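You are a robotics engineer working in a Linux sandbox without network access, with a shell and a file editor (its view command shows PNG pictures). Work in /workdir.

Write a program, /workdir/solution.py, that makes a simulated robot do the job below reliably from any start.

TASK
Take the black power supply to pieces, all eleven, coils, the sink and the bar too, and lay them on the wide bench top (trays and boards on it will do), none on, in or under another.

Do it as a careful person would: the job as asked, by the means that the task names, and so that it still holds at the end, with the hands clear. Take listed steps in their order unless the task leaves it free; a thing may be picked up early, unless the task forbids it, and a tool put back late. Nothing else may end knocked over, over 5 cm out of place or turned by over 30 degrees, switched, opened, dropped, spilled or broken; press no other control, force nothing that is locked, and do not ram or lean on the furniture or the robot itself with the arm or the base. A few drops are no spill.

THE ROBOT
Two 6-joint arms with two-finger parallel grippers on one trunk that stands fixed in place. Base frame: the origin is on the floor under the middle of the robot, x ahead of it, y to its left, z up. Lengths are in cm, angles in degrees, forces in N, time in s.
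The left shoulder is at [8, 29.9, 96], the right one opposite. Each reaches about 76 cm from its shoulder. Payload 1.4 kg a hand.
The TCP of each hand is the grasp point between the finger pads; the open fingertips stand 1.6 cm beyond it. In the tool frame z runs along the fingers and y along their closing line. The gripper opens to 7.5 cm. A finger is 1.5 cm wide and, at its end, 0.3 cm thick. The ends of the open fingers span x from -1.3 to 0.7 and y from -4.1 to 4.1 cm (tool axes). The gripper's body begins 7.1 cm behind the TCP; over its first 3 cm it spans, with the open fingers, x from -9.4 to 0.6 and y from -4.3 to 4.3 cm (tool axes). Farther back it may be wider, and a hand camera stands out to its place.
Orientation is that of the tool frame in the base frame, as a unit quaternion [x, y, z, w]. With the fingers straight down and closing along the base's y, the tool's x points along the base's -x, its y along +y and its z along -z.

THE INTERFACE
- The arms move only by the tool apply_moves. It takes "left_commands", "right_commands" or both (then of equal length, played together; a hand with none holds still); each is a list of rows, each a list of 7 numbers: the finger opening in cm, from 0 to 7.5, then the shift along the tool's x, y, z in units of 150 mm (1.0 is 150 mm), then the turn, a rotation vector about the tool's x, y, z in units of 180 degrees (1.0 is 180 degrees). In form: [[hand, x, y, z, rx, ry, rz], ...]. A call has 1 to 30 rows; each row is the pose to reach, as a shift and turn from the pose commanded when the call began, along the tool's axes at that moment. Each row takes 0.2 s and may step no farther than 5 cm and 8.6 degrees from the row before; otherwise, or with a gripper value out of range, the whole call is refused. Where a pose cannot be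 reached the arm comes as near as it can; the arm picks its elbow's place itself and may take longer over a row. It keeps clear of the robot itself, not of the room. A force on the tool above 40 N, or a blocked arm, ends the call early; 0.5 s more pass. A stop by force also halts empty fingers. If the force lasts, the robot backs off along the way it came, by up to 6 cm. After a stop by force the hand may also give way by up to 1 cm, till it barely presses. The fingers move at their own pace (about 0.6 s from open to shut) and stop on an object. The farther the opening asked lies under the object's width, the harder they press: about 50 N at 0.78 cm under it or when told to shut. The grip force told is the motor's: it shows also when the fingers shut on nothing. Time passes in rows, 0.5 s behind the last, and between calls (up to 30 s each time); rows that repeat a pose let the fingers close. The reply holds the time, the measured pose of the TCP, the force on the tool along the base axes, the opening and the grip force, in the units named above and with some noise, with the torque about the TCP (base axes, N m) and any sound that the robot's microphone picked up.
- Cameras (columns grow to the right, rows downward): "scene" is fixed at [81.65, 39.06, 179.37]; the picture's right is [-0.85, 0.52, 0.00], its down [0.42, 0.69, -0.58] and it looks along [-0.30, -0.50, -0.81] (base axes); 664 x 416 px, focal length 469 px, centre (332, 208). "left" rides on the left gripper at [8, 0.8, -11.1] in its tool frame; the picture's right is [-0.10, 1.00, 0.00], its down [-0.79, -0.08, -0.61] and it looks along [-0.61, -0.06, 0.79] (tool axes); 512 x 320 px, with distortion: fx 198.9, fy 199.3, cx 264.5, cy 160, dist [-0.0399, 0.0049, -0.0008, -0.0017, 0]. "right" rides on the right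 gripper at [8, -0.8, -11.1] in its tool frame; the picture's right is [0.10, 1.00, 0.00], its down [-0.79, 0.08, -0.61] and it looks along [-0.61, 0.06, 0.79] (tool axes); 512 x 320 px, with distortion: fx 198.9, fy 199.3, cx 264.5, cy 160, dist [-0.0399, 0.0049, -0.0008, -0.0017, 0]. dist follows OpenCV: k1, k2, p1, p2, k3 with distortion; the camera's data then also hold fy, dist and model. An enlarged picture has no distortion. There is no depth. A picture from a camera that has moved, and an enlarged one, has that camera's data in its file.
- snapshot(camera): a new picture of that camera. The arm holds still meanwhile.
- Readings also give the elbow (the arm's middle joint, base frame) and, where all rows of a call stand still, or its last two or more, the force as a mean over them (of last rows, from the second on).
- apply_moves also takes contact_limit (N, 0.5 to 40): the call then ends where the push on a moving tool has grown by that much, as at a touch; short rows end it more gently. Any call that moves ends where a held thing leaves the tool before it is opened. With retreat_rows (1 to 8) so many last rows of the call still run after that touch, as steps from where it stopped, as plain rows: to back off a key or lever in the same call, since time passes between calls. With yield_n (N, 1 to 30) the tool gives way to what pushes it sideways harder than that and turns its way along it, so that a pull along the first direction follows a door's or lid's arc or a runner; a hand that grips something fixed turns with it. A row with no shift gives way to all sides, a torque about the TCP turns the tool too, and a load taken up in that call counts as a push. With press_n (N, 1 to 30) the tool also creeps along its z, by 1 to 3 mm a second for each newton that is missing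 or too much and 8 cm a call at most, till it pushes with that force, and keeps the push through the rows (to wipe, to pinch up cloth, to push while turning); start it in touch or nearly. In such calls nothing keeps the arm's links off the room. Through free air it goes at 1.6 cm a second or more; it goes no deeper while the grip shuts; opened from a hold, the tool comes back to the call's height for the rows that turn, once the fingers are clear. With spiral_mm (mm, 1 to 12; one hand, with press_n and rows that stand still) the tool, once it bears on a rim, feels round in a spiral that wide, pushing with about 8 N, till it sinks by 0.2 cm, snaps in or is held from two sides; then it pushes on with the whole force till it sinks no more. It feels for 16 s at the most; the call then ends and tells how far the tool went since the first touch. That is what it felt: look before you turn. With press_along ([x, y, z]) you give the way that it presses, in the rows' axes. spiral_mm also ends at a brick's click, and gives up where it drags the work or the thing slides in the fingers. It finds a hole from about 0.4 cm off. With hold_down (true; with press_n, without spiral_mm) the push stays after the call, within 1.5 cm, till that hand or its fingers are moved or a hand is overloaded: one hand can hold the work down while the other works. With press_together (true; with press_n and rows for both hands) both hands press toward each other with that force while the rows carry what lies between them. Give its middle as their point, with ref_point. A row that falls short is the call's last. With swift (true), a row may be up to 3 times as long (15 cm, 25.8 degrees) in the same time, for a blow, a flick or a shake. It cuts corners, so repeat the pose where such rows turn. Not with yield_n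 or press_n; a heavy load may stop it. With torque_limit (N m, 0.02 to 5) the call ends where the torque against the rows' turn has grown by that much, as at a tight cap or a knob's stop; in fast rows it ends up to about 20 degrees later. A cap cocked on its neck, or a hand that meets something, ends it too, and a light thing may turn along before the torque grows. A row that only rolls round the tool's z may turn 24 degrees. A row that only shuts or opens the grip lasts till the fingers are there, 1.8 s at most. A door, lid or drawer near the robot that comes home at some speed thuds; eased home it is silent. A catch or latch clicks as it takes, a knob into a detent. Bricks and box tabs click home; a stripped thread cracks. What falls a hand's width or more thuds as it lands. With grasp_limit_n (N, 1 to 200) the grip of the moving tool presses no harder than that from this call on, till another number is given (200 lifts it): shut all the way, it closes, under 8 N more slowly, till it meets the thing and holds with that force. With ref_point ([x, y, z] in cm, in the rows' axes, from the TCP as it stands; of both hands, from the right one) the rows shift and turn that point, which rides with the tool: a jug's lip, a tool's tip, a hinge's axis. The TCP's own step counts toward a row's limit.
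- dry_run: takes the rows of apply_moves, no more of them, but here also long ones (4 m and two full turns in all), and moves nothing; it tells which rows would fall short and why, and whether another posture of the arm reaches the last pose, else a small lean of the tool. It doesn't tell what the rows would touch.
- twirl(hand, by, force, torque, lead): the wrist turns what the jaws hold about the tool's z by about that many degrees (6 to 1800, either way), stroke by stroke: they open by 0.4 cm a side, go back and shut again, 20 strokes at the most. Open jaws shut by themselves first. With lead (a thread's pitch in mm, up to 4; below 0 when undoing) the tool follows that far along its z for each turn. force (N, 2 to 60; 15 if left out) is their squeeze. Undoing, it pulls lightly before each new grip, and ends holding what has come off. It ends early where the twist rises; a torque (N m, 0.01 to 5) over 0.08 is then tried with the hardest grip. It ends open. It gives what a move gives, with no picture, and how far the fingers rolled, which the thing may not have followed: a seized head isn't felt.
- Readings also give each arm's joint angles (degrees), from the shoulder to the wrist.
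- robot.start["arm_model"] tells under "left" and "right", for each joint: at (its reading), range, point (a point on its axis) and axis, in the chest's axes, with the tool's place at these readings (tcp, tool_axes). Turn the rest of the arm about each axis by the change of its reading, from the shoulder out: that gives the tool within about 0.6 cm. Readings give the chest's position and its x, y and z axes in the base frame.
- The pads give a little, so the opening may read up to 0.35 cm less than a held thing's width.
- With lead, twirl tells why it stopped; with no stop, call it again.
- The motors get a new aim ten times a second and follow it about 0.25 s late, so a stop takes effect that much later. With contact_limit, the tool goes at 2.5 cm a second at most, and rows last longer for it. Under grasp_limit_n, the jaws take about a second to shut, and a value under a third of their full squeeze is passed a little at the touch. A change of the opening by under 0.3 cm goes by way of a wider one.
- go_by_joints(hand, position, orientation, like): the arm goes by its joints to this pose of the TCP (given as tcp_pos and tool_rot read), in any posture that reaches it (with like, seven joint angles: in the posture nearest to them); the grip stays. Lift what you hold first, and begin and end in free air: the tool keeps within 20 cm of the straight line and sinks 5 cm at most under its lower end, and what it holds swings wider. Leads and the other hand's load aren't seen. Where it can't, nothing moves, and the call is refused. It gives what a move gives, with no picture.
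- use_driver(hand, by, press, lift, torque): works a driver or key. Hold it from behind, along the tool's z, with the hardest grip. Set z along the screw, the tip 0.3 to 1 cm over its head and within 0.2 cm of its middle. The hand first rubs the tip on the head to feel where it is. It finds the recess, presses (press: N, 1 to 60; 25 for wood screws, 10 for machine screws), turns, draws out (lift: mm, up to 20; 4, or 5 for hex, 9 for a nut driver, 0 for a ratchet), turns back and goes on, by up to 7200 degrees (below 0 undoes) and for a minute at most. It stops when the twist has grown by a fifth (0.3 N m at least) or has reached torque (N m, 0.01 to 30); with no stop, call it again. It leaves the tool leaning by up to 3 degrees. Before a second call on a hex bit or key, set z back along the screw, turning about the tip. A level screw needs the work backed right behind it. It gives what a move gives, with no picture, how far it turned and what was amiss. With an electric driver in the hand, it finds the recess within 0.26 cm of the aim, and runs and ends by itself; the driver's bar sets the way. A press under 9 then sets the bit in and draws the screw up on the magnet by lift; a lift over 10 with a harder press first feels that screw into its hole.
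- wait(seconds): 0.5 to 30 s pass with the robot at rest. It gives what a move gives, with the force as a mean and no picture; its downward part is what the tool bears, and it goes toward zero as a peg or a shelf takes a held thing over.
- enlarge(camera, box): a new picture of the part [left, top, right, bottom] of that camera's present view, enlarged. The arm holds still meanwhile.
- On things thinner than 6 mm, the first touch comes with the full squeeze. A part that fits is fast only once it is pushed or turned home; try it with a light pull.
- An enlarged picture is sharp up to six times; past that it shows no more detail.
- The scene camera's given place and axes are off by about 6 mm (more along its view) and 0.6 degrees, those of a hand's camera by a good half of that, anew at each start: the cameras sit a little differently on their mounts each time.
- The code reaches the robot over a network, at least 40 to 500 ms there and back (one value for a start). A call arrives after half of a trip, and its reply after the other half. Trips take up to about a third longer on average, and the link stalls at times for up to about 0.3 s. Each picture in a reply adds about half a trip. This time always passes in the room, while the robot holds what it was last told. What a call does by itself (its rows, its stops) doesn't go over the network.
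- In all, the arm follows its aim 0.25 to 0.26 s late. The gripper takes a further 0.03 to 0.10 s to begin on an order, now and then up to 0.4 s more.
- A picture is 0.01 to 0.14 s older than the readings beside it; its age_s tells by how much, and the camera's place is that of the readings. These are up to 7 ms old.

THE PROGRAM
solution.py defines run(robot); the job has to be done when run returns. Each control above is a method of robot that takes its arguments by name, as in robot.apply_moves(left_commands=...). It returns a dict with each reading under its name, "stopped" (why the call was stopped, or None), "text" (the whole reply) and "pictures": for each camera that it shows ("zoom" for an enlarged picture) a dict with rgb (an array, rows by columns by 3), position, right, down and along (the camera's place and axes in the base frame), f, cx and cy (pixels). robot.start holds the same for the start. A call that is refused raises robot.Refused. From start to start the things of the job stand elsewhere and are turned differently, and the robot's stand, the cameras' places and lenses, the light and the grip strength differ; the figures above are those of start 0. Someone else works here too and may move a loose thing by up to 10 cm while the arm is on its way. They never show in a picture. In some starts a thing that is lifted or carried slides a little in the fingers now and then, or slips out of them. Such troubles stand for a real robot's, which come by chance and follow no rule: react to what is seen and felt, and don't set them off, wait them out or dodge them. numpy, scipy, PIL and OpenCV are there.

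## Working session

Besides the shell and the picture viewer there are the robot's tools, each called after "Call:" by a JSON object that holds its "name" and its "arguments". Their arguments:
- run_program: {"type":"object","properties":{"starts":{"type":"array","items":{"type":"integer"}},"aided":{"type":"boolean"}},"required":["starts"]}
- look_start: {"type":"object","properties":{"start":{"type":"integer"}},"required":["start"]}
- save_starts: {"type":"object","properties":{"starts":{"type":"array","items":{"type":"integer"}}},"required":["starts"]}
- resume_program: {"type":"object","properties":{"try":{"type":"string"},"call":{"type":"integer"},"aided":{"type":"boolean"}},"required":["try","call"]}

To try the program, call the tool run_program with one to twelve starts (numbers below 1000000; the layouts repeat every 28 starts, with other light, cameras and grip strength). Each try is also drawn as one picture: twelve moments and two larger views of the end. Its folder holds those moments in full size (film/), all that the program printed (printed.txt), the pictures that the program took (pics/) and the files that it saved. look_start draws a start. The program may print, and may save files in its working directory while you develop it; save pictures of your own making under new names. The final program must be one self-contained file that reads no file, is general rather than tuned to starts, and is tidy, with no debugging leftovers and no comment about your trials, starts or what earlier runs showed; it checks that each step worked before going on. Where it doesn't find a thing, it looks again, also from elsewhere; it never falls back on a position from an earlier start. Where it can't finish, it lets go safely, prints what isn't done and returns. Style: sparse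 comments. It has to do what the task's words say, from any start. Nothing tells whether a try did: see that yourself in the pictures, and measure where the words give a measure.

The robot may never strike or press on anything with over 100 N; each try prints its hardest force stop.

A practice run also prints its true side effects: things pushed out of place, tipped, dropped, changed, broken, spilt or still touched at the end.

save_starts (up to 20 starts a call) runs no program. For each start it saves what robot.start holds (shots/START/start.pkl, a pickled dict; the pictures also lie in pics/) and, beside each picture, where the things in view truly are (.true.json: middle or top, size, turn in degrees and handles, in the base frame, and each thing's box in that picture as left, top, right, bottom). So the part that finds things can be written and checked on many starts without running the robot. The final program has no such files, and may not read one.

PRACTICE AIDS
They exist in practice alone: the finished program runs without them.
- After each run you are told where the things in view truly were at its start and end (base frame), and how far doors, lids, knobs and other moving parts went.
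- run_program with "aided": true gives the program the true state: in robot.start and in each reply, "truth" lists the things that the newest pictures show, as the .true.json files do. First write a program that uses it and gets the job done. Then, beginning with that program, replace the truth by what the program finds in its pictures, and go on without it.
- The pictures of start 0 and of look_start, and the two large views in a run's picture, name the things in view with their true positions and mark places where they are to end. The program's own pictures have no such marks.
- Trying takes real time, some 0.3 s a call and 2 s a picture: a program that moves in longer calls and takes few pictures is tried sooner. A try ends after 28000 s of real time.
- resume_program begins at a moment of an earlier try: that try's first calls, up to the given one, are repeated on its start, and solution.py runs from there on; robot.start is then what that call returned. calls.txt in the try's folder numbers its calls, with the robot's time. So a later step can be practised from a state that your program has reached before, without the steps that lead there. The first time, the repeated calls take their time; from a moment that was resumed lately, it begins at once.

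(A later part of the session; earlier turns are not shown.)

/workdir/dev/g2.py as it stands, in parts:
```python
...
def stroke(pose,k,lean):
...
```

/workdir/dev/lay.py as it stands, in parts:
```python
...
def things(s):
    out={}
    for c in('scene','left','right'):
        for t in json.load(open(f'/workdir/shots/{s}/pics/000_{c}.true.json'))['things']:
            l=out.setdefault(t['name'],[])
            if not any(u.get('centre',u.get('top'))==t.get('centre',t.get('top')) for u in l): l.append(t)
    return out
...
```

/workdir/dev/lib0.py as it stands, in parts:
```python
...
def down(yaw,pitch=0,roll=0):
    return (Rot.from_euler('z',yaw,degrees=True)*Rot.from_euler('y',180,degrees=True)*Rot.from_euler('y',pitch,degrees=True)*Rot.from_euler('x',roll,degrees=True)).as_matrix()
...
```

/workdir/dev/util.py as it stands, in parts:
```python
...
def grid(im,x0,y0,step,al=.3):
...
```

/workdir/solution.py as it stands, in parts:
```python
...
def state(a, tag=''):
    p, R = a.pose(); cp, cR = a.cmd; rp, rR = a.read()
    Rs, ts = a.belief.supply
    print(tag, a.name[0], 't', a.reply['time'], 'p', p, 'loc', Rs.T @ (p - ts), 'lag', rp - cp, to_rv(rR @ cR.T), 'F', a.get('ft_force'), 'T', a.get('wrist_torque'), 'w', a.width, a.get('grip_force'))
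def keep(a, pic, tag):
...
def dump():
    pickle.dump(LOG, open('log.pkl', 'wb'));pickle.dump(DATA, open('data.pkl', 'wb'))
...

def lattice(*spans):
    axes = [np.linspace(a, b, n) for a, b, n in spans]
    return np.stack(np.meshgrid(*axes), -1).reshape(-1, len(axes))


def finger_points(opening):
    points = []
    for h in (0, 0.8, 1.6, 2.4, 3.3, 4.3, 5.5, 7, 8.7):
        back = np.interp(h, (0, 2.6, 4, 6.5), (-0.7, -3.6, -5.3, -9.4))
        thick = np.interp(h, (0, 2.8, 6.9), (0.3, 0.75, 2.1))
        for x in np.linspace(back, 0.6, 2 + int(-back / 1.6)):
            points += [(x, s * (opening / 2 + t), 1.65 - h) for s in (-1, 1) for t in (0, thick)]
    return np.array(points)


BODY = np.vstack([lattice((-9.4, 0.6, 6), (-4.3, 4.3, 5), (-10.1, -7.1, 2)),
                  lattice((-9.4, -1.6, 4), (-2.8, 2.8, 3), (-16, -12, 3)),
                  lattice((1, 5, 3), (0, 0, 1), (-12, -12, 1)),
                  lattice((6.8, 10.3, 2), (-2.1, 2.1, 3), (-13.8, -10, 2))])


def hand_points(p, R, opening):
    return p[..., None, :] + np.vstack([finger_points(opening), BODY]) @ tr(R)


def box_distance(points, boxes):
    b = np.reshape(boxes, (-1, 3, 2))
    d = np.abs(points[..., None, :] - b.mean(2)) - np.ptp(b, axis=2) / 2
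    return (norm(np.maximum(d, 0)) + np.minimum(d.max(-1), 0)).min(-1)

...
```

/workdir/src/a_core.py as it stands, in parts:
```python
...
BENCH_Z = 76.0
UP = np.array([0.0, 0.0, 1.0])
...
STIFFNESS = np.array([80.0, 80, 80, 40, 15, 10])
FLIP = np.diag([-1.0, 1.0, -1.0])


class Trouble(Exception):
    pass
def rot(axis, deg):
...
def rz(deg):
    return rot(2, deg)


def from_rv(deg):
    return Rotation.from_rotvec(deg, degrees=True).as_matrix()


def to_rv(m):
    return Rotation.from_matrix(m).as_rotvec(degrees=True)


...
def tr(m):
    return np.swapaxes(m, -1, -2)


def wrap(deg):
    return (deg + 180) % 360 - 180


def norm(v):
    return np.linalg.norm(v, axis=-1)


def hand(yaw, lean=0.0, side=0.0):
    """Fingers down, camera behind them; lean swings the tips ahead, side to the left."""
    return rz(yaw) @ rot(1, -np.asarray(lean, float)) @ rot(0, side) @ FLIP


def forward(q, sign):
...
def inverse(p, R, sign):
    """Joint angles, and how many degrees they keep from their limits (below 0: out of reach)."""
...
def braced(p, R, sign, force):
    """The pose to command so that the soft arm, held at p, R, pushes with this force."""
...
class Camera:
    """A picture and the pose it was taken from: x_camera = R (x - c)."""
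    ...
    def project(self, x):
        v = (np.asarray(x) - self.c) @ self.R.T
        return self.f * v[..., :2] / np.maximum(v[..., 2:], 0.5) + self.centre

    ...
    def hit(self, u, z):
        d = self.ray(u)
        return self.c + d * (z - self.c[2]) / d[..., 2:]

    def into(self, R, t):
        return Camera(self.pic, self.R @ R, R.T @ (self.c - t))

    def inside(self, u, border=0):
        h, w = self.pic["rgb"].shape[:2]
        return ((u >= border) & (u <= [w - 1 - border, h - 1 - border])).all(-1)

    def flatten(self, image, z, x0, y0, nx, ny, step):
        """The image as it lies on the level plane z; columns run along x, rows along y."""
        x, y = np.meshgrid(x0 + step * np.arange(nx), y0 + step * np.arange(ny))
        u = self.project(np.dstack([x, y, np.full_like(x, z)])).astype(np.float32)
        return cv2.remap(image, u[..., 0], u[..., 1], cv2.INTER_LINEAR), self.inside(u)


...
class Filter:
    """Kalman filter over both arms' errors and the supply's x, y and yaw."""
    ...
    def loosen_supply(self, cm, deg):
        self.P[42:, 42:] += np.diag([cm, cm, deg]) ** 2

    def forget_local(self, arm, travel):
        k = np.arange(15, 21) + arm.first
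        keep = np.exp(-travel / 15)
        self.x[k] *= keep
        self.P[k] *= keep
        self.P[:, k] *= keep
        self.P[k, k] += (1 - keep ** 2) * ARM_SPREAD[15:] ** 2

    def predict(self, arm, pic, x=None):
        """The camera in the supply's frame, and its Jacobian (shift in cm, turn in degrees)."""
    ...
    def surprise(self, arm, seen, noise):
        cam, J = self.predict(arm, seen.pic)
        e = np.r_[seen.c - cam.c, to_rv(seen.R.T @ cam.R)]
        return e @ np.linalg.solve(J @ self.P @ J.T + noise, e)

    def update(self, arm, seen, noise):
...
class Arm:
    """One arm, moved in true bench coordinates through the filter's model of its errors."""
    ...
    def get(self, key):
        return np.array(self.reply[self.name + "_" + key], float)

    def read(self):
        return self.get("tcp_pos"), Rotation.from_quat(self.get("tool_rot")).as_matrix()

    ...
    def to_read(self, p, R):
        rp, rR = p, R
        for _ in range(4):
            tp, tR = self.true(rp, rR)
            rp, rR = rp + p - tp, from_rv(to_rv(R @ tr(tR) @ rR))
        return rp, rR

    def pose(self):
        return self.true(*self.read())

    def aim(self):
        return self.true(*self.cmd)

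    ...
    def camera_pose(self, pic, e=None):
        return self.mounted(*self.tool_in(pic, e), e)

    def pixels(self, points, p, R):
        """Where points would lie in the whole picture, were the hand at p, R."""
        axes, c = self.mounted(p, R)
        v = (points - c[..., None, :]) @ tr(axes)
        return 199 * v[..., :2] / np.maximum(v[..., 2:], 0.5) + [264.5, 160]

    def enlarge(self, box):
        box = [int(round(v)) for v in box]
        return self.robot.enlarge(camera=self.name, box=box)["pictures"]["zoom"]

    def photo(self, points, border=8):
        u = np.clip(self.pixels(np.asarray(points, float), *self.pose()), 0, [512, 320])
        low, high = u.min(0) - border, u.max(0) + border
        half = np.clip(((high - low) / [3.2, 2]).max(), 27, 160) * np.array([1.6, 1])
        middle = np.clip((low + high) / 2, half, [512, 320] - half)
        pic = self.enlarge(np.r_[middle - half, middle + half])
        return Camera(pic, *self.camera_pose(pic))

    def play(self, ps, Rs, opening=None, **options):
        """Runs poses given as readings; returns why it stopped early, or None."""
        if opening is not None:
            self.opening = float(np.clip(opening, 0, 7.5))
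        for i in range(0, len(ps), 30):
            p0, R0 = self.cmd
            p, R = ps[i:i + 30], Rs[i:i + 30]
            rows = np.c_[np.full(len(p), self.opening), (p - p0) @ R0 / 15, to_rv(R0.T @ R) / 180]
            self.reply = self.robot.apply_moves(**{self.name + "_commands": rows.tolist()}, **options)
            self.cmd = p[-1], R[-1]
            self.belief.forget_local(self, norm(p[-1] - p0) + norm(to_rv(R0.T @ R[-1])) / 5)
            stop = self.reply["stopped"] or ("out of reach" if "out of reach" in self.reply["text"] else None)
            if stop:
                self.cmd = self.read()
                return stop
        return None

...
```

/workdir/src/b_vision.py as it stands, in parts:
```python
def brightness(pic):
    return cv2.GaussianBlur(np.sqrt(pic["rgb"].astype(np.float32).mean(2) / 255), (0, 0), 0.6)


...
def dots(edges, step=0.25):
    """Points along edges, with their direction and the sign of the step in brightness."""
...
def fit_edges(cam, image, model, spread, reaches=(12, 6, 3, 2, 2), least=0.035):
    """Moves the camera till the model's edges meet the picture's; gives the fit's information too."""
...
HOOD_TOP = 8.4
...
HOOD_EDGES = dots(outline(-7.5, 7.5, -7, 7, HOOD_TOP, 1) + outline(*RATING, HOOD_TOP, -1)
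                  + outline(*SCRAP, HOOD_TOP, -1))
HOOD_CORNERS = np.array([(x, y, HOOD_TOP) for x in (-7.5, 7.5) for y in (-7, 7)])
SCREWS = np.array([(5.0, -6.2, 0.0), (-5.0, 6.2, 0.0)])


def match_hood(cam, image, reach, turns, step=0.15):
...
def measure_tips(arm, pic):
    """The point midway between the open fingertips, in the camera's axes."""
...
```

```bash
cd /workdir; cp -r src dev/src_old; python3 - <<'E'
s=open('src/a_core.py').read()
s=s.replace('''FLIP = np.diag([-1.0, 1.0, -1.0])
''','''FLIP = np.diag([-1.0, 1.0, -1.0])
TIP = np.array([0.0, 0.0, 1.65])
FREE_AIR = 88.3
''')
s=s.replace('''def hand(yaw, lean=0.0, side=0.0):
    """Fingers down, camera behind them; lean swings the tips ahead, side to the left."""
    return rz(yaw) @ rot(1, -np.asarray(lean, float)) @ rot(0, side) @ FLIP
''','''def lattice(*spans):
    axes = [np.linspace(a, b, n) for a, b, n in spans]
    return np.stack(np.meshgrid(*axes), -1).reshape(-1, len(axes))


def corners(box):
    return lattice(*[(a, b, 2) for a, b in np.reshape(box, (3, 2))])


def hand(yaw, lean=0.0, roll=0.0):
    """Fingers down, camera behind them; lean swings the tips ahead."""
    return rz(yaw) @ rot(1, -np.asarray(lean, float)) @ FLIP @ rz(roll)


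def hand_points(opening):
    """Points on the fingers, the gripper's body and the camera, in the tool's frame."""
    points = []
    for h in (0, 0.8, 1.6, 2.6, 3.8, 5, 6.5):
        back = np.interp(h, (0, 5, 6.5), (-0.7, -4.9, -9.4))
        thick = np.interp(h, (0, 2.8, 6.9), (0.3, 0.75, 2.1))
        for x in np.linspace(back, 0.6, 2 + int(-back / 2)):
            points += [(x, s * (opening / 2 + t), TIP[2] - h) for s in (-1, 1) for t in (0, thick)]
    return np.vstack([points, lattice((-9.4, 0.6, 5), (-4.3, 4.3, 4), (-7.1, -7.1, 1)),
                      lattice((6.8, 10.3, 2), (-2.1, 2.1, 2), (-13.8, -10, 2))])


def lowest(p, R):
    return p[..., 2] + (R[..., 2, :] @ hand_points(7.5).T).min(-1)
''')
a=s.index('    def play(self')
s=s[:a]+'''    def bearing(self, p):
        return np.degrees(np.arctan2(p[..., 1] - 30 * self.sign, p[..., 0] - 6))

    def leaned(self, p, R):
        """R, leaned away from the shoulder as far as it takes to reach p."""
        axis = -rz(self.bearing(p))[:, 1]
        options = from_rv(np.arange(0, 41, 2)[:, None] * axis) @ R
        margins = self.margin(np.tile(p, (len(options), 1)), options)
        return options[np.argmax(margins >= min(3, margins.max()))]

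    def viewpoint(self, target, distance, swing=0):
        """A pose that shows the target clear of the fingers, from as steeply above as can be reached."""
        tilts, turn = np.arange(10, 71, 3), self.bearing(target) + swing
        R = hand(turn, tilts - 16)
        p = target + distance * (rz(turn) @ rot(1, -tilts))[..., 2] - R @ self.cam_at
        p[:, 2] += np.maximum(FREE_AIR + 1 - lowest(p, R), 0)
        margins = self.margin(p, R)
        if margins.max() < 8 and abs(swing) > 10:
            return self.viewpoint(target, distance, swing * 0.6)
        best = np.argmax(margins >= min(8, margins.max()))
        return p[best], R[best]

    def play(self, ps, Rs, opening=None, **options):
        """Runs poses given as readings; returns why it stopped early, or None."""
        if inverse(ps, Rs, self.sign)[1].min() < min(-8, inverse(*self.cmd, self.sign)[1]):
            raise Trouble(f"the {self.name} arm cannot reach there")
        if opening is not None:
            self.opening = float(np.clip(opening, 0, 7.5))
        for i in range(0, len(ps), 30):
            p0, R0 = self.cmd
            p, R = ps[i:i + 30], Rs[i:i + 30]
            rows = np.c_[np.full(len(p), self.opening), (p - p0) @ R0 / 15, to_rv(R0.T @ R) / 180]
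            self.reply = self.robot.apply_moves(**{self.name + "_commands": rows.tolist()}, **options)
            self.cmd = p[-1], R[-1]
            self.belief.forget_local(self, norm(p[-1] - p0) + norm(to_rv(R0.T @ R[-1])) / 5)
            if self.reply["stopped"]:
                self.cmd = self.read()
                return self.reply["stopped"]
        return None

    def move(self, way, opening=None, step=2.5, turn=8.0, hold=0, **options):
        """Straight lines through the true poses in way; a third item sets that leg's step."""
        p0, R0 = self.cmd
        ps, Rs = [], []
        for leg in way:
            p, R = self.to_read(np.asarray(leg[0], float), leg[1])
            rv = to_rv(R0.T @ R)
            n = int(max(norm(p - p0) / (leg[2] if len(leg) > 2 else step), norm(rv) / turn)) + 1
            t = np.arange(1, n + 1)[:, None] / n
            ps += list(p0 + t * (p - p0))
            Rs += list(R0 @ from_rv(t * rv))
            p0, R0 = p, R
        return self.play(np.array(ps + [p0] * hold), np.array(Rs + [R0] * hold), opening, **options)

    def shift(self, by, **options):
        p, R = self.aim()
        return self.move([(p + by, R)], **options)

    def rise(self):
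        p, R = self.aim()
        lacking = FREE_AIR - lowest(p, R)
        if lacking > 0.4:
            top = p + lacking * UP
            self.move([(p + min(lacking, 5) * UP, self.leaned(p + min(lacking, 5) * UP, R), 1.5),
                       (top, self.leaned(top, R))])

    def travel(self, p, R, opening=None):
        """The empty hand goes by the joints, above all that stands on the bench."""
        self.rise()
        start = inverse(*self.cmd, self.sign)[0]
        end, margin = inverse(*self.to_read(np.asarray(p, float), R), self.sign)
        if margin < -2:
            raise Trouble(f"the {self.name} arm cannot reach there")
        q = np.linspace(start, end, 200)
        ps, Rs = forward(q, self.sign)
        low = lowest(ps, Rs)
        sag = np.maximum(min(low[0], low[-1]) - low, 0)
        q[:, 1] -= np.degrees(sag / norm(ps[:, :2] - [6, 30 * self.sign]))
        ps, Rs = forward(q, self.sign)
        steps = np.maximum(norm(np.diff(ps, axis=0)) / 4.5, norm(to_rv(tr(Rs[:-1]) @ Rs[1:])) / 14)
        length = np.r_[0, np.cumsum(steps + 1e-6)]
        t = np.linspace(0, 1, int(length[-1] * 1.1) + 3)[1:]
        rows = np.minimum(np.searchsorted(length, length[-1] * (t - np.sin(2 * np.pi * t) / 14)), 199)
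        if self.play(ps[rows], Rs[rows], opening, swift=True):
            raise Trouble(f"the {self.name} arm was stopped on its way")

    def grip(self, opening, rows=1, **options):
        return self.play(np.array([self.cmd[0]] * rows), np.array([self.cmd[1]] * rows), opening, **options)

    def settle(self, p, R, within=0.1, tries=2):
        """Works off what friction and sag leave between the hand and p, R."""
        goal = self.to_read(np.asarray(p, float), R)
        for _ in range(tries):
            at = self.read()
            miss, twist = goal[0] - at[0], to_rv(goal[1] @ at[1].T)
            if norm(miss) < within and norm(twist) < 1:
                break
            miss, twist = miss / max(1, norm(miss) / 1.5), twist / max(1, norm(twist) / 5)
            if self.play((self.cmd[0] + miss)[None], (from_rv(twist) @ self.cmd[1])[None]):
                break
        return norm(goal[0] - self.read()[0])

    def lag(self):
        """How far the hand hangs under its command."""
        return self.cmd[0][2] - self.read()[0][2]
'''
open('src/a_core.py','w').write(s)

s=open('src/b_vision.py').read()
s=s.replace('''HOOD_CORNERS = np.array([(x, y, HOOD_TOP) for x in (-7.5, 7.5) for y in (-7, 7)])
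SCREWS = np.array([(5.0, -6.2, 0.0), (-5.0, 6.2, 0.0)])
''','''HOOD = (-7.5, 7.5, -7, 7, 0.3, 10.6)
SHELL = (-7.5, 7.5, -7, 7, 0, HOOD_TOP)
SCREWS = {"near screw": (5.0, -6.2), "far screw": (-5.0, 6.2)}
CHASSIS = [(-7.25, 7.25, -7, 7, 0, 0.2), (-7.25, 7.25, 6.8, 7, 0, 8.25), (1.1, 7.25, -7, -6.8, 0, 8.25),
           (-7.25, 1.1, -7, -6.8, 0, 1), (4.2, 5.8, -6.8, -5.6, 8.05, 8.25), (-5.8, -4.2, 5.6, 6.8, 8.05, 8.25)]
PIECES = {
    "fan": [(-6.9, 0.9, -6.65, -4.35, 0.2, 8.15)],
    "bar": [(2.35, 6.25, -4.7, -2.5, 5.1, 6.5)],
    "sink": [(3.6, 4.8, -0.6, 4.6, 1, 5.8)],
    "coils": [(1.85, 4.25, -5.4, -1.8, 1.4, 5.1), (4.35, 6.75, -5.4, -1.8, 1.4, 5.1)],
    "core": [(2.35, 6.25, -4.7, -2.5, 0.2, 1.4), (2.4, 3.6, -4.7, -2.5, 1.4, 5.1), (5, 6.2, -4.7, -2.5, 1.4, 5.1)],
    "board": [(-6.8, 6.8, -1.4, 5.4, 0.84, 1), (-1.7, 1.7, 1.4, 2.6, 1, 4.1), (-1.3, 1.3, 0.4, 3.6, 1.4, 3.7)],
}
CAPS = [(-5.1, 0.6), (-5.1, 3.4)]


def bounds(boxes):
    b = np.reshape(boxes, (-1, 3, 2))
    return np.c_[b[..., 0].min(0), b[..., 1].max(0)].ravel()


def silhouette(box, c):
    b, edges = np.reshape(box, (3, 2)), []
    facing = np.c_[c < b[:, 0], c > b[:, 1]]
    for k, s, t in np.ndindex(3, 2, 2):
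        i, j = (k + 1) % 3, (k + 2) % 3
        if facing[i, s] != facing[j, t]:
            e = np.zeros((2, 3))
            e[:, k], e[:, i], e[:, j] = b[k], b[i, s], b[j, t]
            edges.append((e[0], e[1], 0))
    return edges


def hidden(points, c, boxes):
    b = np.reshape(boxes, (-1, 1, 3, 2)) + [0.03, -0.03]
    t = (b - points[:, :, None]) / (c - points + 1e-9)[:, :, None]
    return (np.maximum(t.min(-1).max(-1), 0) < t.max(-1).min(-1)).any(0)


def ring(x, y, z, r):
    a = np.linspace(0, 2 * np.pi, 15)
    p = np.c_[x + r * np.cos(a), y + r * np.sin(a), np.full(15, z)]
    return [(p[i], p[i + 1], 0) for i in range(14)]


class Shape:
    """Boxes whose outlines show, further lines on them, and boxes that only hide."""

    def __init__(self, boxes, lines=(), screens=()):
        self.boxes, self.lines, self.screens = list(boxes), list(lines), list(screens)

    def edges(self, c, step=0.25):
        model = dots(sum((silhouette(b, c) for b in self.boxes), self.lines), step)
        shown = ~hidden(model[0], c, self.boxes + self.screens)
        return tuple(v[shown] for v in model)


def open_supply(names):
    shape = Shape(CHASSIS + [b for n in names for b in PIECES[n]])
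    if "board" in names:
        shape.lines = [e for x, y in CAPS for e in ring(x, y, 4.4, 0.75)]
        shape.screens = [(x - 0.9, x + 0.9, y - 0.9, y + 0.9, 1, 4.35) for x, y in CAPS]
    return shape


def edge_maps(pic, spread):
    """Strength of the picture's edges in eight directions, spread by so many pixels."""
    rgb = cv2.GaussianBlur(np.sqrt(pic["rgb"].astype(np.float32) / 255), (0, 0), 1.0)
    gx, gy = cv2.Sobel(rgb, -1, 1, 0) / 8, cv2.Sobel(rgb, -1, 0, 1) / 8
    channel = np.argmax(gx ** 2 + gy ** 2, 2)[..., None]
    gx, gy = (np.take_along_axis(g, channel, 2)[..., 0] for g in (gx, gy))
    strength, angle = np.clip((np.hypot(gx, gy) - 0.008) / 0.02, 0, 1), np.arctan2(gy, gx)
    n, maps = 2 * int(max(spread, 1)) + 1, []
    for a in np.arange(8) * np.pi / 8:
        e = (strength * np.clip(np.cos(2 * (angle - a)) * 4 - 3, 0, 1)).astype(np.float32)
        maps.append(cv2.blur(cv2.dilate(cv2.blur(e, (3, 3)), np.ones((n, n))), (n, n)))
    return np.array(maps) - 0.5 * np.mean(maps, 0)


def match_shape(cam, shape, reach, turns, step):
    """Slides and turns the shape on its level till it fits best; gives the camera in its frame."""
    maps = edge_maps(cam.pic, step * cam.f / norm(cam.c - 4 * UP) / 2)
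    span = (-reach, reach, 2 * int(reach / step) + 1)
    shifts, best = lattice(span, span, (0, 0, 1)), (-1, cam)
    for turn in turns:
        c = cam.into(rz(turn), np.zeros(3))
        points, along, _ = shape.edges(c.c, 0.8)
        d = c.project(points + 0.05 * along) - c.project(points)
        direction = np.round(np.arctan2(d[:, 1], d[:, 0]) / np.pi * 8 + 4).astype(int) % 8
        v = ((points - c.c) @ c.R.T).astype(np.float32) + (shifts @ c.R.T).astype(np.float32)[:, None]
        u = c.f * v[..., :2] / np.maximum(v[..., 2:], 0.5) + c.centre
        seen = c.inside(u)
        u = np.where(seen[..., None], u + 0.5, 0).astype(np.int32)
        scores = np.where(seen, maps[direction, u[..., 1], u[..., 0]], 0.1).mean(1)
        if scores.max() > best[0]:
            best = scores.max(), c.into(np.eye(3), shifts[scores.argmax()])
    return best
''')
open('src/b_vision.py','w').write(s)
E
cat > src/c_bench.py <<'E'


class Bench:
    """A map of the bench top: where it is bare, and what has been laid on it."""
    X0, Y0, STEP = 10.0, -80.0, 0.5

    def __init__(self):
        x, y = np.meshgrid(self.X0 + self.STEP * np.arange(170), self.Y0 + self.STEP * np.arange(320))
        self.cells = np.dstack([x, y, np.full_like(x, BENCH_Z)])
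        self.bare = np.zeros(x.shape, bool)
        self.seen = np.zeros(x.shape, bool)
        self.top = np.zeros(x.shape, bool)
        self.laid = {}

    def index(self, points):
        return np.round((points[..., :2] - [self.X0, self.Y0]) / self.STEP).astype(np.int32)

    def at(self, grid, points):
        i = np.clip(self.index(points), 0, np.array(grid.shape[::-1]) - 1)
        return grid[i[..., 1], i[..., 0]]

    def cover(self, points):
        mask = np.zeros(self.bare.shape, np.uint8)
        return cv2.fillConvexPoly(mask, cv2.convexHull(self.index(points)), 1) > 0

    def distance(self, mask):
        return cv2.distanceTransform((~mask).astype(np.uint8), cv2.DIST_L2, 5) * self.STEP

    def add_view(self, cam, known):
        """Takes in a whole picture of a hand camera, but for its fingers and the known things."""
        rgb = cv2.GaussianBlur(cam.pic["rgb"].astype(np.float32), (0, 0), 1.2)
        flat, shown = cam.flatten(rgb, BENCH_Z, self.X0, self.Y0, *self.bare.shape[::-1], self.STEP)
        u = cam.project(self.cells)
        shown &= (u[..., 1] < 118) | (np.abs(u[..., 0] - 266) > 75 + 1.1 * (u[..., 1] - 118))
        shown &= norm(self.cells - cam.c) < 1.65 * (cam.c[2] - BENCH_Z)
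        for points in known:
            shown &= self.distance(self.cover(np.vstack([points, cam.hit(cam.project(points), BENCH_Z)]))) > 1.5
        light = flat.mean(2)
        usual = np.median(flat[shown & (light >= np.percentile(light[shown], 85))], 0)
        share = flat / usual
        bare = shown & (share.mean(2) > 0.68) & (np.ptp(share, axis=2) < 0.16 * share.mean(2))
        solid = cv2.morphologyEx(bare.astype(np.uint8), cv2.MORPH_OPEN, np.ones((5, 5)))
        count, labels = cv2.connectedComponents(solid)
        for k in range(1, count):
            if (labels == k).sum() < 150 or np.percentile(share.mean(2)[labels == k], 80) < 0.87:
                solid[labels == k] = 0
        self.bare[shown] = solid[shown] > 0
        self.seen |= shown
        if not self.bare.any():
            raise Trouble("no bare bench is in sight")
        self.top = self.cover(self.cells[self.bare])

    @property
    def edge(self):
        rows = self.top[self.bare.any(1)]
        return np.median(self.cells[0, rows.argmax(1), 0])

    def room(self, known):
        """How far each cell lies from other things, and from the rim that is left empty."""
        inner = cv2.erode(self.top.astype(np.uint8), np.ones((25, 7))) > 0
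        taken = ~(self.bare & inner) | (self.cells[..., 0] > self.edge + 32)
        for points in known:
            taken |= self.cover(points)
        return self.distance(taken)

    def heights(self, known):
        height = np.where(self.top & ~self.bare | (self.cells[..., 0] > self.edge + 32), BENCH_Z + 10, 0)
        for points in known:
            height = np.where(self.distance(self.cover(points)) <= 1.5, 0, height)
        for points in known:
            height = np.maximum(height, self.cover(points) * (points[:, 2].max() + 1))
        return cv2.dilate(height.astype(np.float32), np.ones((5, 5)))
E
cat > src/d_job.py <<'E'


# Fingertips in the supply's frame, the hand's turn against it, its lean, the opening and the piece's width.
GRIPS = {
    "fan": ((-3, -5.5, 6.3), 0, 15, 4.2, 2.4),
    "bar": ((4.3, -3.4, 5.6), 90, 20, 5.2, 3.8),
    "sink": ((4.2, 2.2, 4.4), 90, 20, 2.5, 1.15),
    "coils": ((4.3, -3.3, 3.3), 90, 20, 6.0, 4.7),
    "core": ((4.3, -3.4, 3.5), 90, 20, 5.2, 3.7),
    "board": ((0, 2.2, 2.5), 90, 22, 4.8, 3.3),
}
# Ways up that clear the tabs of the chassis.
WAYS_OUT = {"coils": [(0, 0.2, 4.3), (0, 0.7, 5.3)], "board": [(0, -1, 4.5)]}
# Where the right hand holds the supply down, from which way, and how hard.
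ON_BOARD = ((5.8, 2, 1.0), 177, 15)
ON_FLOOR = ((4.3, -3.6, 0.2), 152, 22)
TAB = (0, 0, 9.0)
WALL = (2.5, -6.9, 7.0)


class Job:
    def __init__(self, robot):
        self.belief = Filter()
        self.left, self.right = (Arm(robot, name, self.belief) for name in ("left", "right"))
        self.bench = Bench()
        self.todo = ["far screw", "near screw", "hood", *GRIPS, "second coil"]
        self.turned = dict.fromkeys(SCREWS, 0)
        self.work_pose = None
        self.holding = None

    @property
    def closed(self):
        return "hood" in self.todo

    def world(self, points):
        R, t = self.belief.supply
        return np.asarray(points, float) @ R.T + t

    def grip_pose(self, tip, turn, lean, roll=0):
        R = hand(self.belief.x[44] + turn, lean, roll)
        return self.world(tip) - R @ TIP, R

    def known(self):
        return [self.world(corners(HOOD if self.closed else SHELL)), *self.bench.laid.values()]

    # Looking

    def measure_hand(self, arm):
        for x, y in ((38, 40), (42, 33), (34, 46), (42, 48), (32, 36)):
            arm.travel([x, y * arm.sign, 93], hand(0, 4), 7.5)
            tip = measure_tips(arm, arm.enlarge([160, 80, 384, 220]))
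            if tip is not None:
                arm.tip_seen = tip
                return
        raise Trouble("the fingertips cannot be made out")

    def sight(self, arm, reach=4, turn=8):
        """Finds the supply in a new picture and corrects the filter; False where it isn't seen."""
        belief = self.belief
        pic = arm.photo(self.world(corners(SHELL)), 6 + 5 * reach).pic
        cam, image = belief.predict(arm, pic)[0], brightness(pic)
        turns = np.arange(-turn, turn + 1, 4 if turn < 20 else 6)
        if self.closed:
            score, cam = match_hood(cam, image, reach, turns, 0.15 if reach < 8 else 0.3)
            model = HOOD_EDGES
        else:
            shape = open_supply([n for n in PIECES if n in self.todo])
            score, cam = match_shape(cam, shape, reach, turns, 0.4 if reach < 8 else 0.7)
            model = shape.edges(cam.c)
        seen, fits, info = fit_edges(cam, image, model, np.diag([1.5, 1.5, 1.5, 4, 4, 4]) ** 2, (10, 6, 3, 2, 2))
        noise = np.linalg.inv(info + 1e-3 * np.eye(6))
        share = fits.sum() / max(seen.inside(seen.project(model[0])).sum(), 150)
        note('sight', arm.name[0], 'score %.2f share %.2f surprise %.1f' % (score, share, belief.surprise(arm, seen, noise)), seen.c - belief.predict(arm, pic)[0].c); keep(arm, pic, 'sight', seen=(seen.R, seen.c), todo=list(self.todo))  # DEV
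        if share < 0.3 or score < 0.28:
            return False
        if belief.surprise(arm, seen, noise) > 25:
            belief.loosen_supply(8, 30)
            if belief.surprise(arm, seen, noise) > 60:
                return False
        belief.update(arm, seen, noise)
        return True

    def find_supply(self, arm):
        guess = self.belief.x[42:].copy()
        for x, y in ((0, 0), (0, 15), (0, -15), (10, 0), (-10, 0)):
            self.belief.x[42:44] = guess[:2] + [x, y]
            self.belief.loosen_supply(10, 40)
            arm.travel(*arm.viewpoint(self.world(6 * UP), 38), 7.5)
            if self.sight(arm, 24 if self.closed else 15, 180 if self.closed else 48):
                return
        self.belief.x[42:] = guess
        raise Trouble("the supply is not to be seen")

    def look(self, arm, swing=0):
        for _ in range(2):
            arm.travel(*arm.viewpoint(self.world(5 * UP), 27, swing), 7.5)
            if self.sight(arm):
                return
            self.find_supply(arm)
        raise Trouble("the supply cannot be made out")

    def survey(self, arm, y, x=None):
        x = self.bench.edge + 14 if x is None else x
        arm.travel(*arm.viewpoint(np.array([x, y, BENCH_Z]), 36), 7.5)
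        pic = arm.enlarge([0, 0, 512, 320])
        self.bench.add_view(Camera(pic, *arm.camera_pose(pic)), self.known())
        keep(arm, pic, 'survey', known=self.known(), bare=self.bench.bare.copy())  # DEV

    def prepare(self):
        for arm in (self.right, self.left):
            self.measure_hand(arm)
        self.belief.x[42:] = 46, 10, -90
        self.find_supply(self.left)
        for swing in (-40, 0, 40):
            self.look(self.left, swing)
        x, y = self.belief.x[42:44]
        self.survey(self.left, y + 18, x - 3)
        self.survey(self.left, y - 12, x - 3)
        clutter = self.bench.distance(self.bench.seen & self.bench.top & ~self.bench.bare)
        spots = np.array([(max(self.bench.edge + 10.5, 38), y) for y in (12, 14, 10, 16, 8, 18, 6)])
        room = self.bench.at(clutter, spots)
        self.work_pose = np.r_[spots[np.argmax(room >= min(9, room.max()))], -100]
        note('edge', self.bench.edge, 'work', self.work_pose, room)  # DEV

    # Handling

    def park(self, arm):
        arm.travel([28, 38 * arm.sign, 100], hand(0, 5))

    def hover(self, arm, grip, opening):
        """Brings the hand over a grip on the supply, and looks once more from there."""
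        p, R = self.grip_pose(*grip)
        p = p + (FREE_AIR - lowest(p, R)) * UP
        arm.travel(p, arm.leaned(p, R), opening)
        before = self.grip_pose(*grip)[0]
        if not self.sight(arm, 3) or norm(self.grip_pose(*grip)[0] - before) > 2:
            raise Trouble("the supply has moved")
        return self.grip_pose(*grip)

    def descend(self, arm, p, R):
        arm.move([(p + 2.8 * UP, R)], step=2)
        arm.settle(p + 2.8 * UP, R)
        arm.move([(arm.aim()[0] - 2.8 * UP, arm.aim()[1])], step=1, hold=1, contact_limit=15)
        if norm(arm.pose()[0] - p) > 1.1 or arm.settle(p, R) > 0.5:
            raise Trouble("something is in the hand's way")

    def close_on(self, arm, width, slack=0.45):
        arm.grip(0)
        if abs(arm.width - width) > slack:
            raise Trouble("the grip missed")

    def let_go(self, arm):
        arm.grip(arm.width + 1.6)
        arm.rise()

    def choose_grip(self, arms, tip, turns, leans, ways):
        """The most upright grip that can be taken along every way (a turn and a shift)."""
        best = (-np.inf,)
        for rank, arm in enumerate(arms):
            for turn in turns:
                for lean in leans:
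                    p, R = self.grip_pose(tip, turn, lean)
                    margin = arm.margin(np.array([p + by for _, by in ways]), np.array([rz(a) @ R for a, _ in ways]))
                    merit = min(margin.min(), 12) - lean / 20 - 4 * rank
                    if margin.min() > 0 and merit > best[0]:
                        best = merit, arm, (tip, turn, lean)
        if len(best) == 1:
            raise Trouble("the supply is out of reach")
        return best[1:]

    def arrange(self):
        """Slides the supply to where both arms can work on it."""
        for _ in range(4):
            self.look(self.left)
            miss = self.work_pose - self.belief.x[42:]
            miss[2] = wrap(miss[2])
            if norm(miss[:2]) < 2.2 and abs(miss[2]) < 7:
                return
            tip = TAB if self.closed else WALL
            lever = self.world(tip) - self.world(np.zeros(3))
            ways = [(t * miss[2], np.r_[t * miss[:2], 0] + rz(t * miss[2]) @ lever - lever)
                    for t in np.linspace(0, 1, 6)]
            arm, grip = self.choose_grip([self.left, self.right], tip, (0, 90, 180, 270) if self.closed else (0, 180),
                                         range(0, 61, 10), ways + [(0, 3.5 * UP), (ways[-1][0], ways[-1][1] + 3.5 * UP)])
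            note('slide', arm.name, grip, miss)  # DEV
            if arm is self.right:
                self.park(self.left)
                self.look(arm)
            width = 3.15 if grip[1] % 180 else 0.25
            p, R = self.hover(arm, grip, width + 2)
            self.descend(arm, p, R)
            self.close_on(arm, width)
            relief = (8 if self.closed else 2) * UP
            way = [braced(p + by, rz(a) @ R, arm.sign, relief) for a, by in ways]
            arm.move([(*way[0], 0.6), *way[1:], (p + ways[-1][1], rz(miss[2]) @ R, 0.6)], step=1.2, turn=5, hold=2)
            there, turned = arm.pose()
            angle = to_rv(turned @ R.T)[2]
            self.belief.x[42:] += np.r_[(there - p + lever - rz(angle) @ lever)[:2], angle]
            self.belief.loosen_supply(2, 6)
            self.let_go(arm)
            if arm is self.right:
                self.park(arm)
        raise Trouble("the supply will not slide")

    def hold_down(self, where):
        if self.holding == where:
            return
        self.release()
        self.arrange()
        self.park(self.left)
        arm, (tip, turn, force) = self.right, where
        self.look(arm, 25)
        p, R = self.grip_pose(tip, turn, 55, 90)
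        back = rz(self.belief.x[44] + turn) @ [-7, 0, 3.5]
        arm.travel(p + back + (FREE_AIR - lowest(p + back, R)) * UP, R, 0)
        arm.move([(p + back, R)], step=2)
        self.holding = "near"
        if not self.sight(arm, 3) or norm(self.grip_pose(tip, turn, 55, 90)[0] - p) > 2:
            raise Trouble("the supply has moved")
        p, R = self.grip_pose(tip, turn, 55, 90)
        arm.move([(p + 1.4 * UP, R)], step=1.5)
        arm.settle(p + 1.4 * UP, R, 0.15, 3)
        arm.shift(-1.7 * UP, step=0.5, hold=1)
        touch = arm.pose()[0]
        arm.move([braced(touch - 0.5 * UP, R, arm.sign, -force * UP * k / 3) for k in (1, 2, 3)], step=0.7, hold=2)
        note('held', self.belief.supply[0].T @ (touch - p), self.belief.supply[0].T @ (arm.pose()[0] - p), arm.get('ft_force'))  # DEV
        if norm(arm.pose()[0] - p) > 1.2:
            raise Trouble("the supply is not held down")
        self.holding = where

    def release(self):
        if self.holding:
            arm, self.holding = self.right, None
            p, R = arm.pose()
            back = -7 * R[:, 2] * [1, 1, 0] + 3.5 * UP
            arm.move([(p + 1.2 * UP, R, 1.0), (p + back, R)], step=1.5)
            self.park(arm)

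    def choose_spot(self, arm, p, R, load, gap):
        """The best turn and shift that set the load (its corners, held at p, R) on the bare bench."""
        known, supply = self.known(), self.world(np.zeros(3))
        room, heights = self.bench.room(known), self.bench.heights(known)
        shares = lattice((0, 1, 7), (0, 1, 7))
        body = load[0] + shares @ [load[2] - load[0], load[4] - load[0]] - p
        body = np.vstack([body, load - p])
        tool = hand_points(arm.width + 1.6) @ R.T
        tool = tool[tool[:, 2] < 11]
        spots = self.bench.cells[::2, ::2][room[::2, ::2] > 1] + (p[2] - load[:, 2].min()) * UP
        spots = spots[(spots[:, 1] - supply[1]) * arm.sign > (6 if arm is self.left else 30)]
        options = []
        for turn in range(-150, 151, 15):
            gaps = self.bench.at(room, spots[:, None] + body @ rz(turn).T).min(1)
            at, gaps = spots[gaps > 1.2], gaps[gaps > 1.2]
            points = at[:, None] + tool @ rz(turn).T
            clear = (points[..., 2] > self.bench.at(heights, points)).all(1)
            at, gaps = at[clear], gaps[clear]
            if len(at):
                margins = arm.margin(at + 2 * UP, np.tile(rz(turn) @ R, (len(at), 1, 1)))
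                merit = (3 * np.minimum(gaps, gap) + 0.15 * np.minimum(norm(at - supply), 48)
                         + 0.15 * np.minimum(margins, 12) - abs(turn) / 150)
                options += [(m, turn, spot) for m, spot in zip(merit[margins > 2], at[margins > 2])]
        options.sort(key=lambda o: -o[0])
        for _, turn, spot in options[:600:6]:
            start, now = arm.aim()
            extra = turn - to_rv(now @ R.T)[2]
            way = [(start + t * (spot - start) * [1, 1, 0], rz(turn - (1 - t) * extra) @ R) for t in np.linspace(0, 1, 7)[1:]]
            way = [(q, arm.leaned(q, S)) for q, S in way]
            if min(arm.margin(q, S) for q, S in way) > 0:
                return way, spot, rz(turn) @ R
        raise Trouble("there is no room on the bench")

    def lay(self, arm, name, p, R, load, gap=3.0):
        """Carries what was gripped at p, R to a free spot and sets it down."""
        width = arm.width
        for attempt in range(3):
            height = arm.aim()[0][2]
            way, spot, S = self.choose_spot(arm, p, R, load, gap)
            note('lay', name, spot, 'turn', to_rv(S @ R.T)[2])  # DEV
            stop = arm.move(way + [(spot + 2.5 * UP, S, 2), (spot - 0.3 * UP, S, 0.6)], step=3, hold=1)
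            if arm.width < width - 0.5 or arm.width < 0.1 or "left the tool" in (stop or ""):
                raise Trouble(f"the {name} slipped")
            there, S = arm.pose()
            points = there + (load - p) @ R @ S.T
            note('down', there - spot, arm.get('ft_force'), arm.width)  # DEV
            if there[2] - spot[2] < 1.0 + attempt:
                self.bench.laid[name] = points
                self.let_go(arm)
                return there, S
            self.bench.laid[f"in the way of the {name} {attempt}"] = points
            top = there + (height - there[2]) * UP
            arm.move([(there + 3 * UP, S), (top, arm.leaned(top, S))], step=1.5)
        raise Trouble(f"the {name} cannot be set down")

    # The steps

    def plan_strokes(self, axis):
        """The lean and the yaws that turn a screw farthest at one stroke."""
        plans = []
        for lean in (15, 25, 35):
            yaws = self.left.bearing(axis) + np.arange(-120, 121, 5)
            R = hand(yaws, lean)
            fine = self.left.margin(axis + 0.5 * UP - R[..., 2], R) > 5
            runs = np.cumsum(~fine)
            yaws = yaws[fine & (runs == runs[24])]
            if len(yaws) > 10:
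                plans.append((np.ptp(yaws) - lean, lean, yaws[0], yaws[-1]))
        if not plans:
            raise Trouble("the screw is out of reach")
        return max(plans)[1:]

    def unscrew(self, name):
        arm, head = self.left, np.r_[SCREWS[name], 9.45]
        self.arrange()
        lean, first, last = self.plan_strokes(self.world(head))
        middle = (first + last) / 2
        note('strokes', lean, first, last)  # DEV
        self.hover(arm, (head, middle - self.belief.x[44], lean), 3.2)

        def poses(a, b, up=0.0):
            axis = self.world(head) + (up + min(self.turned[name], 1200) / 360 * 0.08) * UP
            return [(axis - R[:, 2], R) for R in hand(np.linspace(a, b, int(abs(b - a) / 20) + 2)[1:], lean)]

        arm.move(poses(middle, first, 2.8), turn=25, swift=True)
        while self.turned[name] < 2400:
            p, R = poses(first, first)[0]
            if arm.pose()[0][2] > p[2] + 1.5:
                self.descend(arm, p, R)
            else:
                arm.settle(p, R, 0.15)
            self.close_on(arm, 1.2, 0.35)
            if arm.move(poses(first, last), turn=25, swift=True):
                raise Trouble("the screw jams")
            self.turned[name] += last - first
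            if self.turned[name] > 850:
                p, R = arm.pose()
                arm.shift(1.1 * UP, step=0.5)
                note('rise', self.turned[name], arm.pose()[0][2] - p[2])  # DEV
                if arm.pose()[0][2] - p[2] > 0.45:
                    load = self.world(head * [1, 1, 0]) + corners((-0.9, 0.9, -0.9, 0.9, 8.1, 10.3))
                    top = p + 4.5 * UP
                    arm.move([(p + 2 * UP, R), (top, arm.leaned(top, R))], step=0.8)
                    self.close_on(arm, 1.2, 0.35)
                    self.lay(arm, name, p, R, load)
                    return
                arm.shift(-1.1 * UP, step=0.5)
            arm.grip(3.2)
            arm.move(poses(last, first), turn=25, swift=True)
        raise Trouble("the screw does not come out")

    def lift_hood(self):
        self.park(self.left)
        for swing in (-25, 25, 0):
            self.look(self.right, swing)
        for y in (-22, -42):
            self.survey(self.right, y)
        arm, grip = self.choose_grip([self.right, self.left], TAB, (0, 90, 180, 270), range(10, 71, 5),
                                     [(0, k * UP) for k in (0, 5, 11.5)])
        note('hood', arm.name, grip)  # DEV
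        if arm is self.left:
            self.park(self.right)
        self.look(arm)
        width = 3.15 if grip[1] % 180 else 0.25
        p, R = self.hover(arm, grip, width + 2.4)
        self.descend(arm, p, R)
        self.close_on(arm, width, 0.2 + width / 10)
        load = self.world(corners(HOOD))
        arm.move([(p + 3 * UP, R, 0.6), (p + 11.3 * UP, R)], step=1.1, hold=1)
        note('hood up', arm.pose()[0] - p, arm.get('ft_force'))  # DEV
        self.belief.loosen_supply(0.5, 2)
        if arm.width < 0.1 or arm.pose()[0][2] < p[2] + 8.8:
            raise Trouble("the hood does not come off")
        self.lay(arm, "hood", p, R, load, 4)
        self.park(arm)

    def pull(self, arm):
        slack = arm.lag()
        for rise in (2.8, 1.2, 1.2, 1.2, 1.2):
            stop = arm.shift(rise * UP, step=0.3, hold=1)
            note('pull', arm.lag() - slack, arm.get('ft_force'), arm.width)  # DEV
            if stop:
                break
            if arm.lag() - slack < 1.4:
                return
        raise Trouble("the piece does not come loose")

    def take_out(self, name):
        arm, (*grip, opening, width) = self.left, GRIPS[name]
        self.hold_down(ON_FLOOR if name == "board" else ON_BOARD)
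        self.survey(arm, 38)
        self.look(arm, 20)
        p, R = self.hover(arm, grip, opening)
        self.descend(arm, p, R)
        self.close_on(arm, width)
        p, R = arm.pose()
        load = self.world(corners(bounds(PIECES[name])))
        self.pull(arm)
        self.belief.loosen_supply(0.3, 1)
        if name == "board":
            self.release()
        way = WAYS_OUT.get(name, [(0, 0, 0)])
        way = [p + self.belief.supply[0] @ by for by in way + [(*way[-1][:2], BENCH_Z + 10 - load[:, 2].min())]]
        way = [q for q in way[:-1] if q[2] > arm.aim()[0][2]] + way[-1:]
        stop = arm.move([(q, R) for q in way[:-1]] + [(way[-1], arm.leaned(way[-1], R))], step=0.9)
        if stop or abs(arm.width - width) > 0.5:
            raise Trouble(f"the {name} slipped")
        there, S = self.lay(arm, name, p, R, load)

    def part_coils(self):
        pass

    def step(self, name):
        if name in SCREWS:
            self.unscrew(name)
        elif name == "hood":
            self.lift_hood()
        elif name in GRIPS:
            self.take_out(name)
        else:
            self.part_coils()

    def back_off(self):
        """Puts down what a hand still holds, and takes both hands clear."""
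        arm = self.left
        for arm in (self.left, self.right):
            if arm is self.right and self.holding:
                self.release()
                continue
            if arm.opening == 0 and arm.width > 0.1:
                arm.move([arm.pose()], step=0.6)
                arm.shift(-min(lowest(*arm.pose()) - BENCH_Z, 12) * UP, step=0.5, contact_limit=6)
            if arm.opening == 0:
                arm.grip(arm.width + 1.4)
            self.park(arm)


def run(robot):
    job = Job(robot)
    setbacks = 0
    while job.todo and setbacks < 8:
        try:
            if job.work_pose is None:
                job.prepare()
            job.step(job.todo[0])
            job.todo.pop(0)
        except (Trouble, robot.Refused) as trouble:
            setbacks += 1
            print(f"{job.todo[0]}: {trouble}")
            try:
                job.back_off()
            except (Trouble, robot.Refused):
                break
    try:
        job.back_off()
    except (Trouble, robot.Refused) as trouble:
        print("The hands could not be taken clear:", trouble)
    print("Not done: " + ", ".join(job.todo) if job.todo else "Done.")
E
cat > dev/hooks2.py <<'E'


# ---- development hooks ----
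import pickle, traceback
np.set_printoptions(precision=2, suppress=True, linewidth=220)
LOG = []; SPY = [None]
def note(*a): print('[%d %.0f]' % (SPY[0].n, SPY[0].t), *a)
def keep(a, pic, tag, **kw):
    LOG.append(dict(side=a.name, tag=tag, pic=pic, x=a.belief.x.copy(), P=a.belief.P.copy(), tip=a.tip_seen.copy(), cam=a.camera_pose(pic), n=SPY[0].n, truth=SPY[0].last, **kw))
class Spy:
    def __init__(self, robot):
        self.r=robot;self.start=robot.start;self.Refused=robot.Refused;self.n=0;self.t=0;self.last=robot.start.get('truth')
    def __getattr__(self, k):
        f=getattr(self.r,k)
        def g(**kw):
            self.n+=1
            r=f(**kw);self.t=r.get('time',self.t);self.last=r.get('truth')
            if k not in('enlarge','snapshot'):
                for l in r['text'].split('\n'):
                    if l and not l.startswith(('left_', 'right_', 'time', 'chest', 'left joints', 'right joints','stops so far')): note('>>', l[:200])
            return r
        return g
_run=run;_step=Job.step;_back=Job.back_off
def snap(job,name):
    st={k:v for k,v in job.__dict__.items() if k not in('left','right')}
    arms={a.name:{k:v for k,v in a.__dict__.items() if k not in('robot','belief','reply')} for a in(job.left,job.right)}
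    pickle.dump((st['belief'].__dict__,st['bench'].__dict__,{k:v for k,v in st.items() if k not in('belief','bench')},arms),open('state_%d.pkl'%SPY[0].n,'wb'))
def step(self,name):
    note('=====',name,self.belief.x[42:]);snap(self,name)
    if name==STOP: raise KeyboardInterrupt
    try: _step(self,name)
    except Trouble as e:
        note('TROUBLE',e,[f.name+':%d'%f.lineno for f in traceback.extract_tb(e.__traceback__)[1:]],'w',self.left.width,self.right.width);snap(self,name)
        if HALT and any(h in str(e) for h in HALT): halt(self);raise KeyboardInterrupt
        raise
def halt(job): pass
Job.step=step
STOP=None;HALT=();RESUME=None
_init=Job.__init__
def init(self,robot):
    if RESUME: robot.start=robot.wait(seconds=.5)
    _init(self,robot)
    if RESUME:
        b,be,st,arms=pickle.load(open(RESUME,'rb'))
        self.belief.__dict__.update(b);self.bench.__dict__.update(be);self.__dict__.update(st)
        for a in(self.left,self.right): a.__dict__.update(arms[a.name])
Job.__init__=init
def run(robot):
    SPY[0]=robot=Spy(robot)
    try: _run(robot)
    except KeyboardInterrupt: pass
    except Exception: traceback.print_exc(file=__import__('sys').stdout)
    finally: pickle.dump(LOG, open('log.pkl', 'wb'))
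    note('end');print(' '*2100)
E
cat > dev/build.sh <<'E'
#!/bin/bash
# usage: build.sh ["python line"]  (development build)
cd /workdir; cat src/*.py dev/hooks2.py > solution.py; echo "$1" >> solution.py; python3 -c "import solution"
E
dev/build.sh
```

```text
(no output)
```

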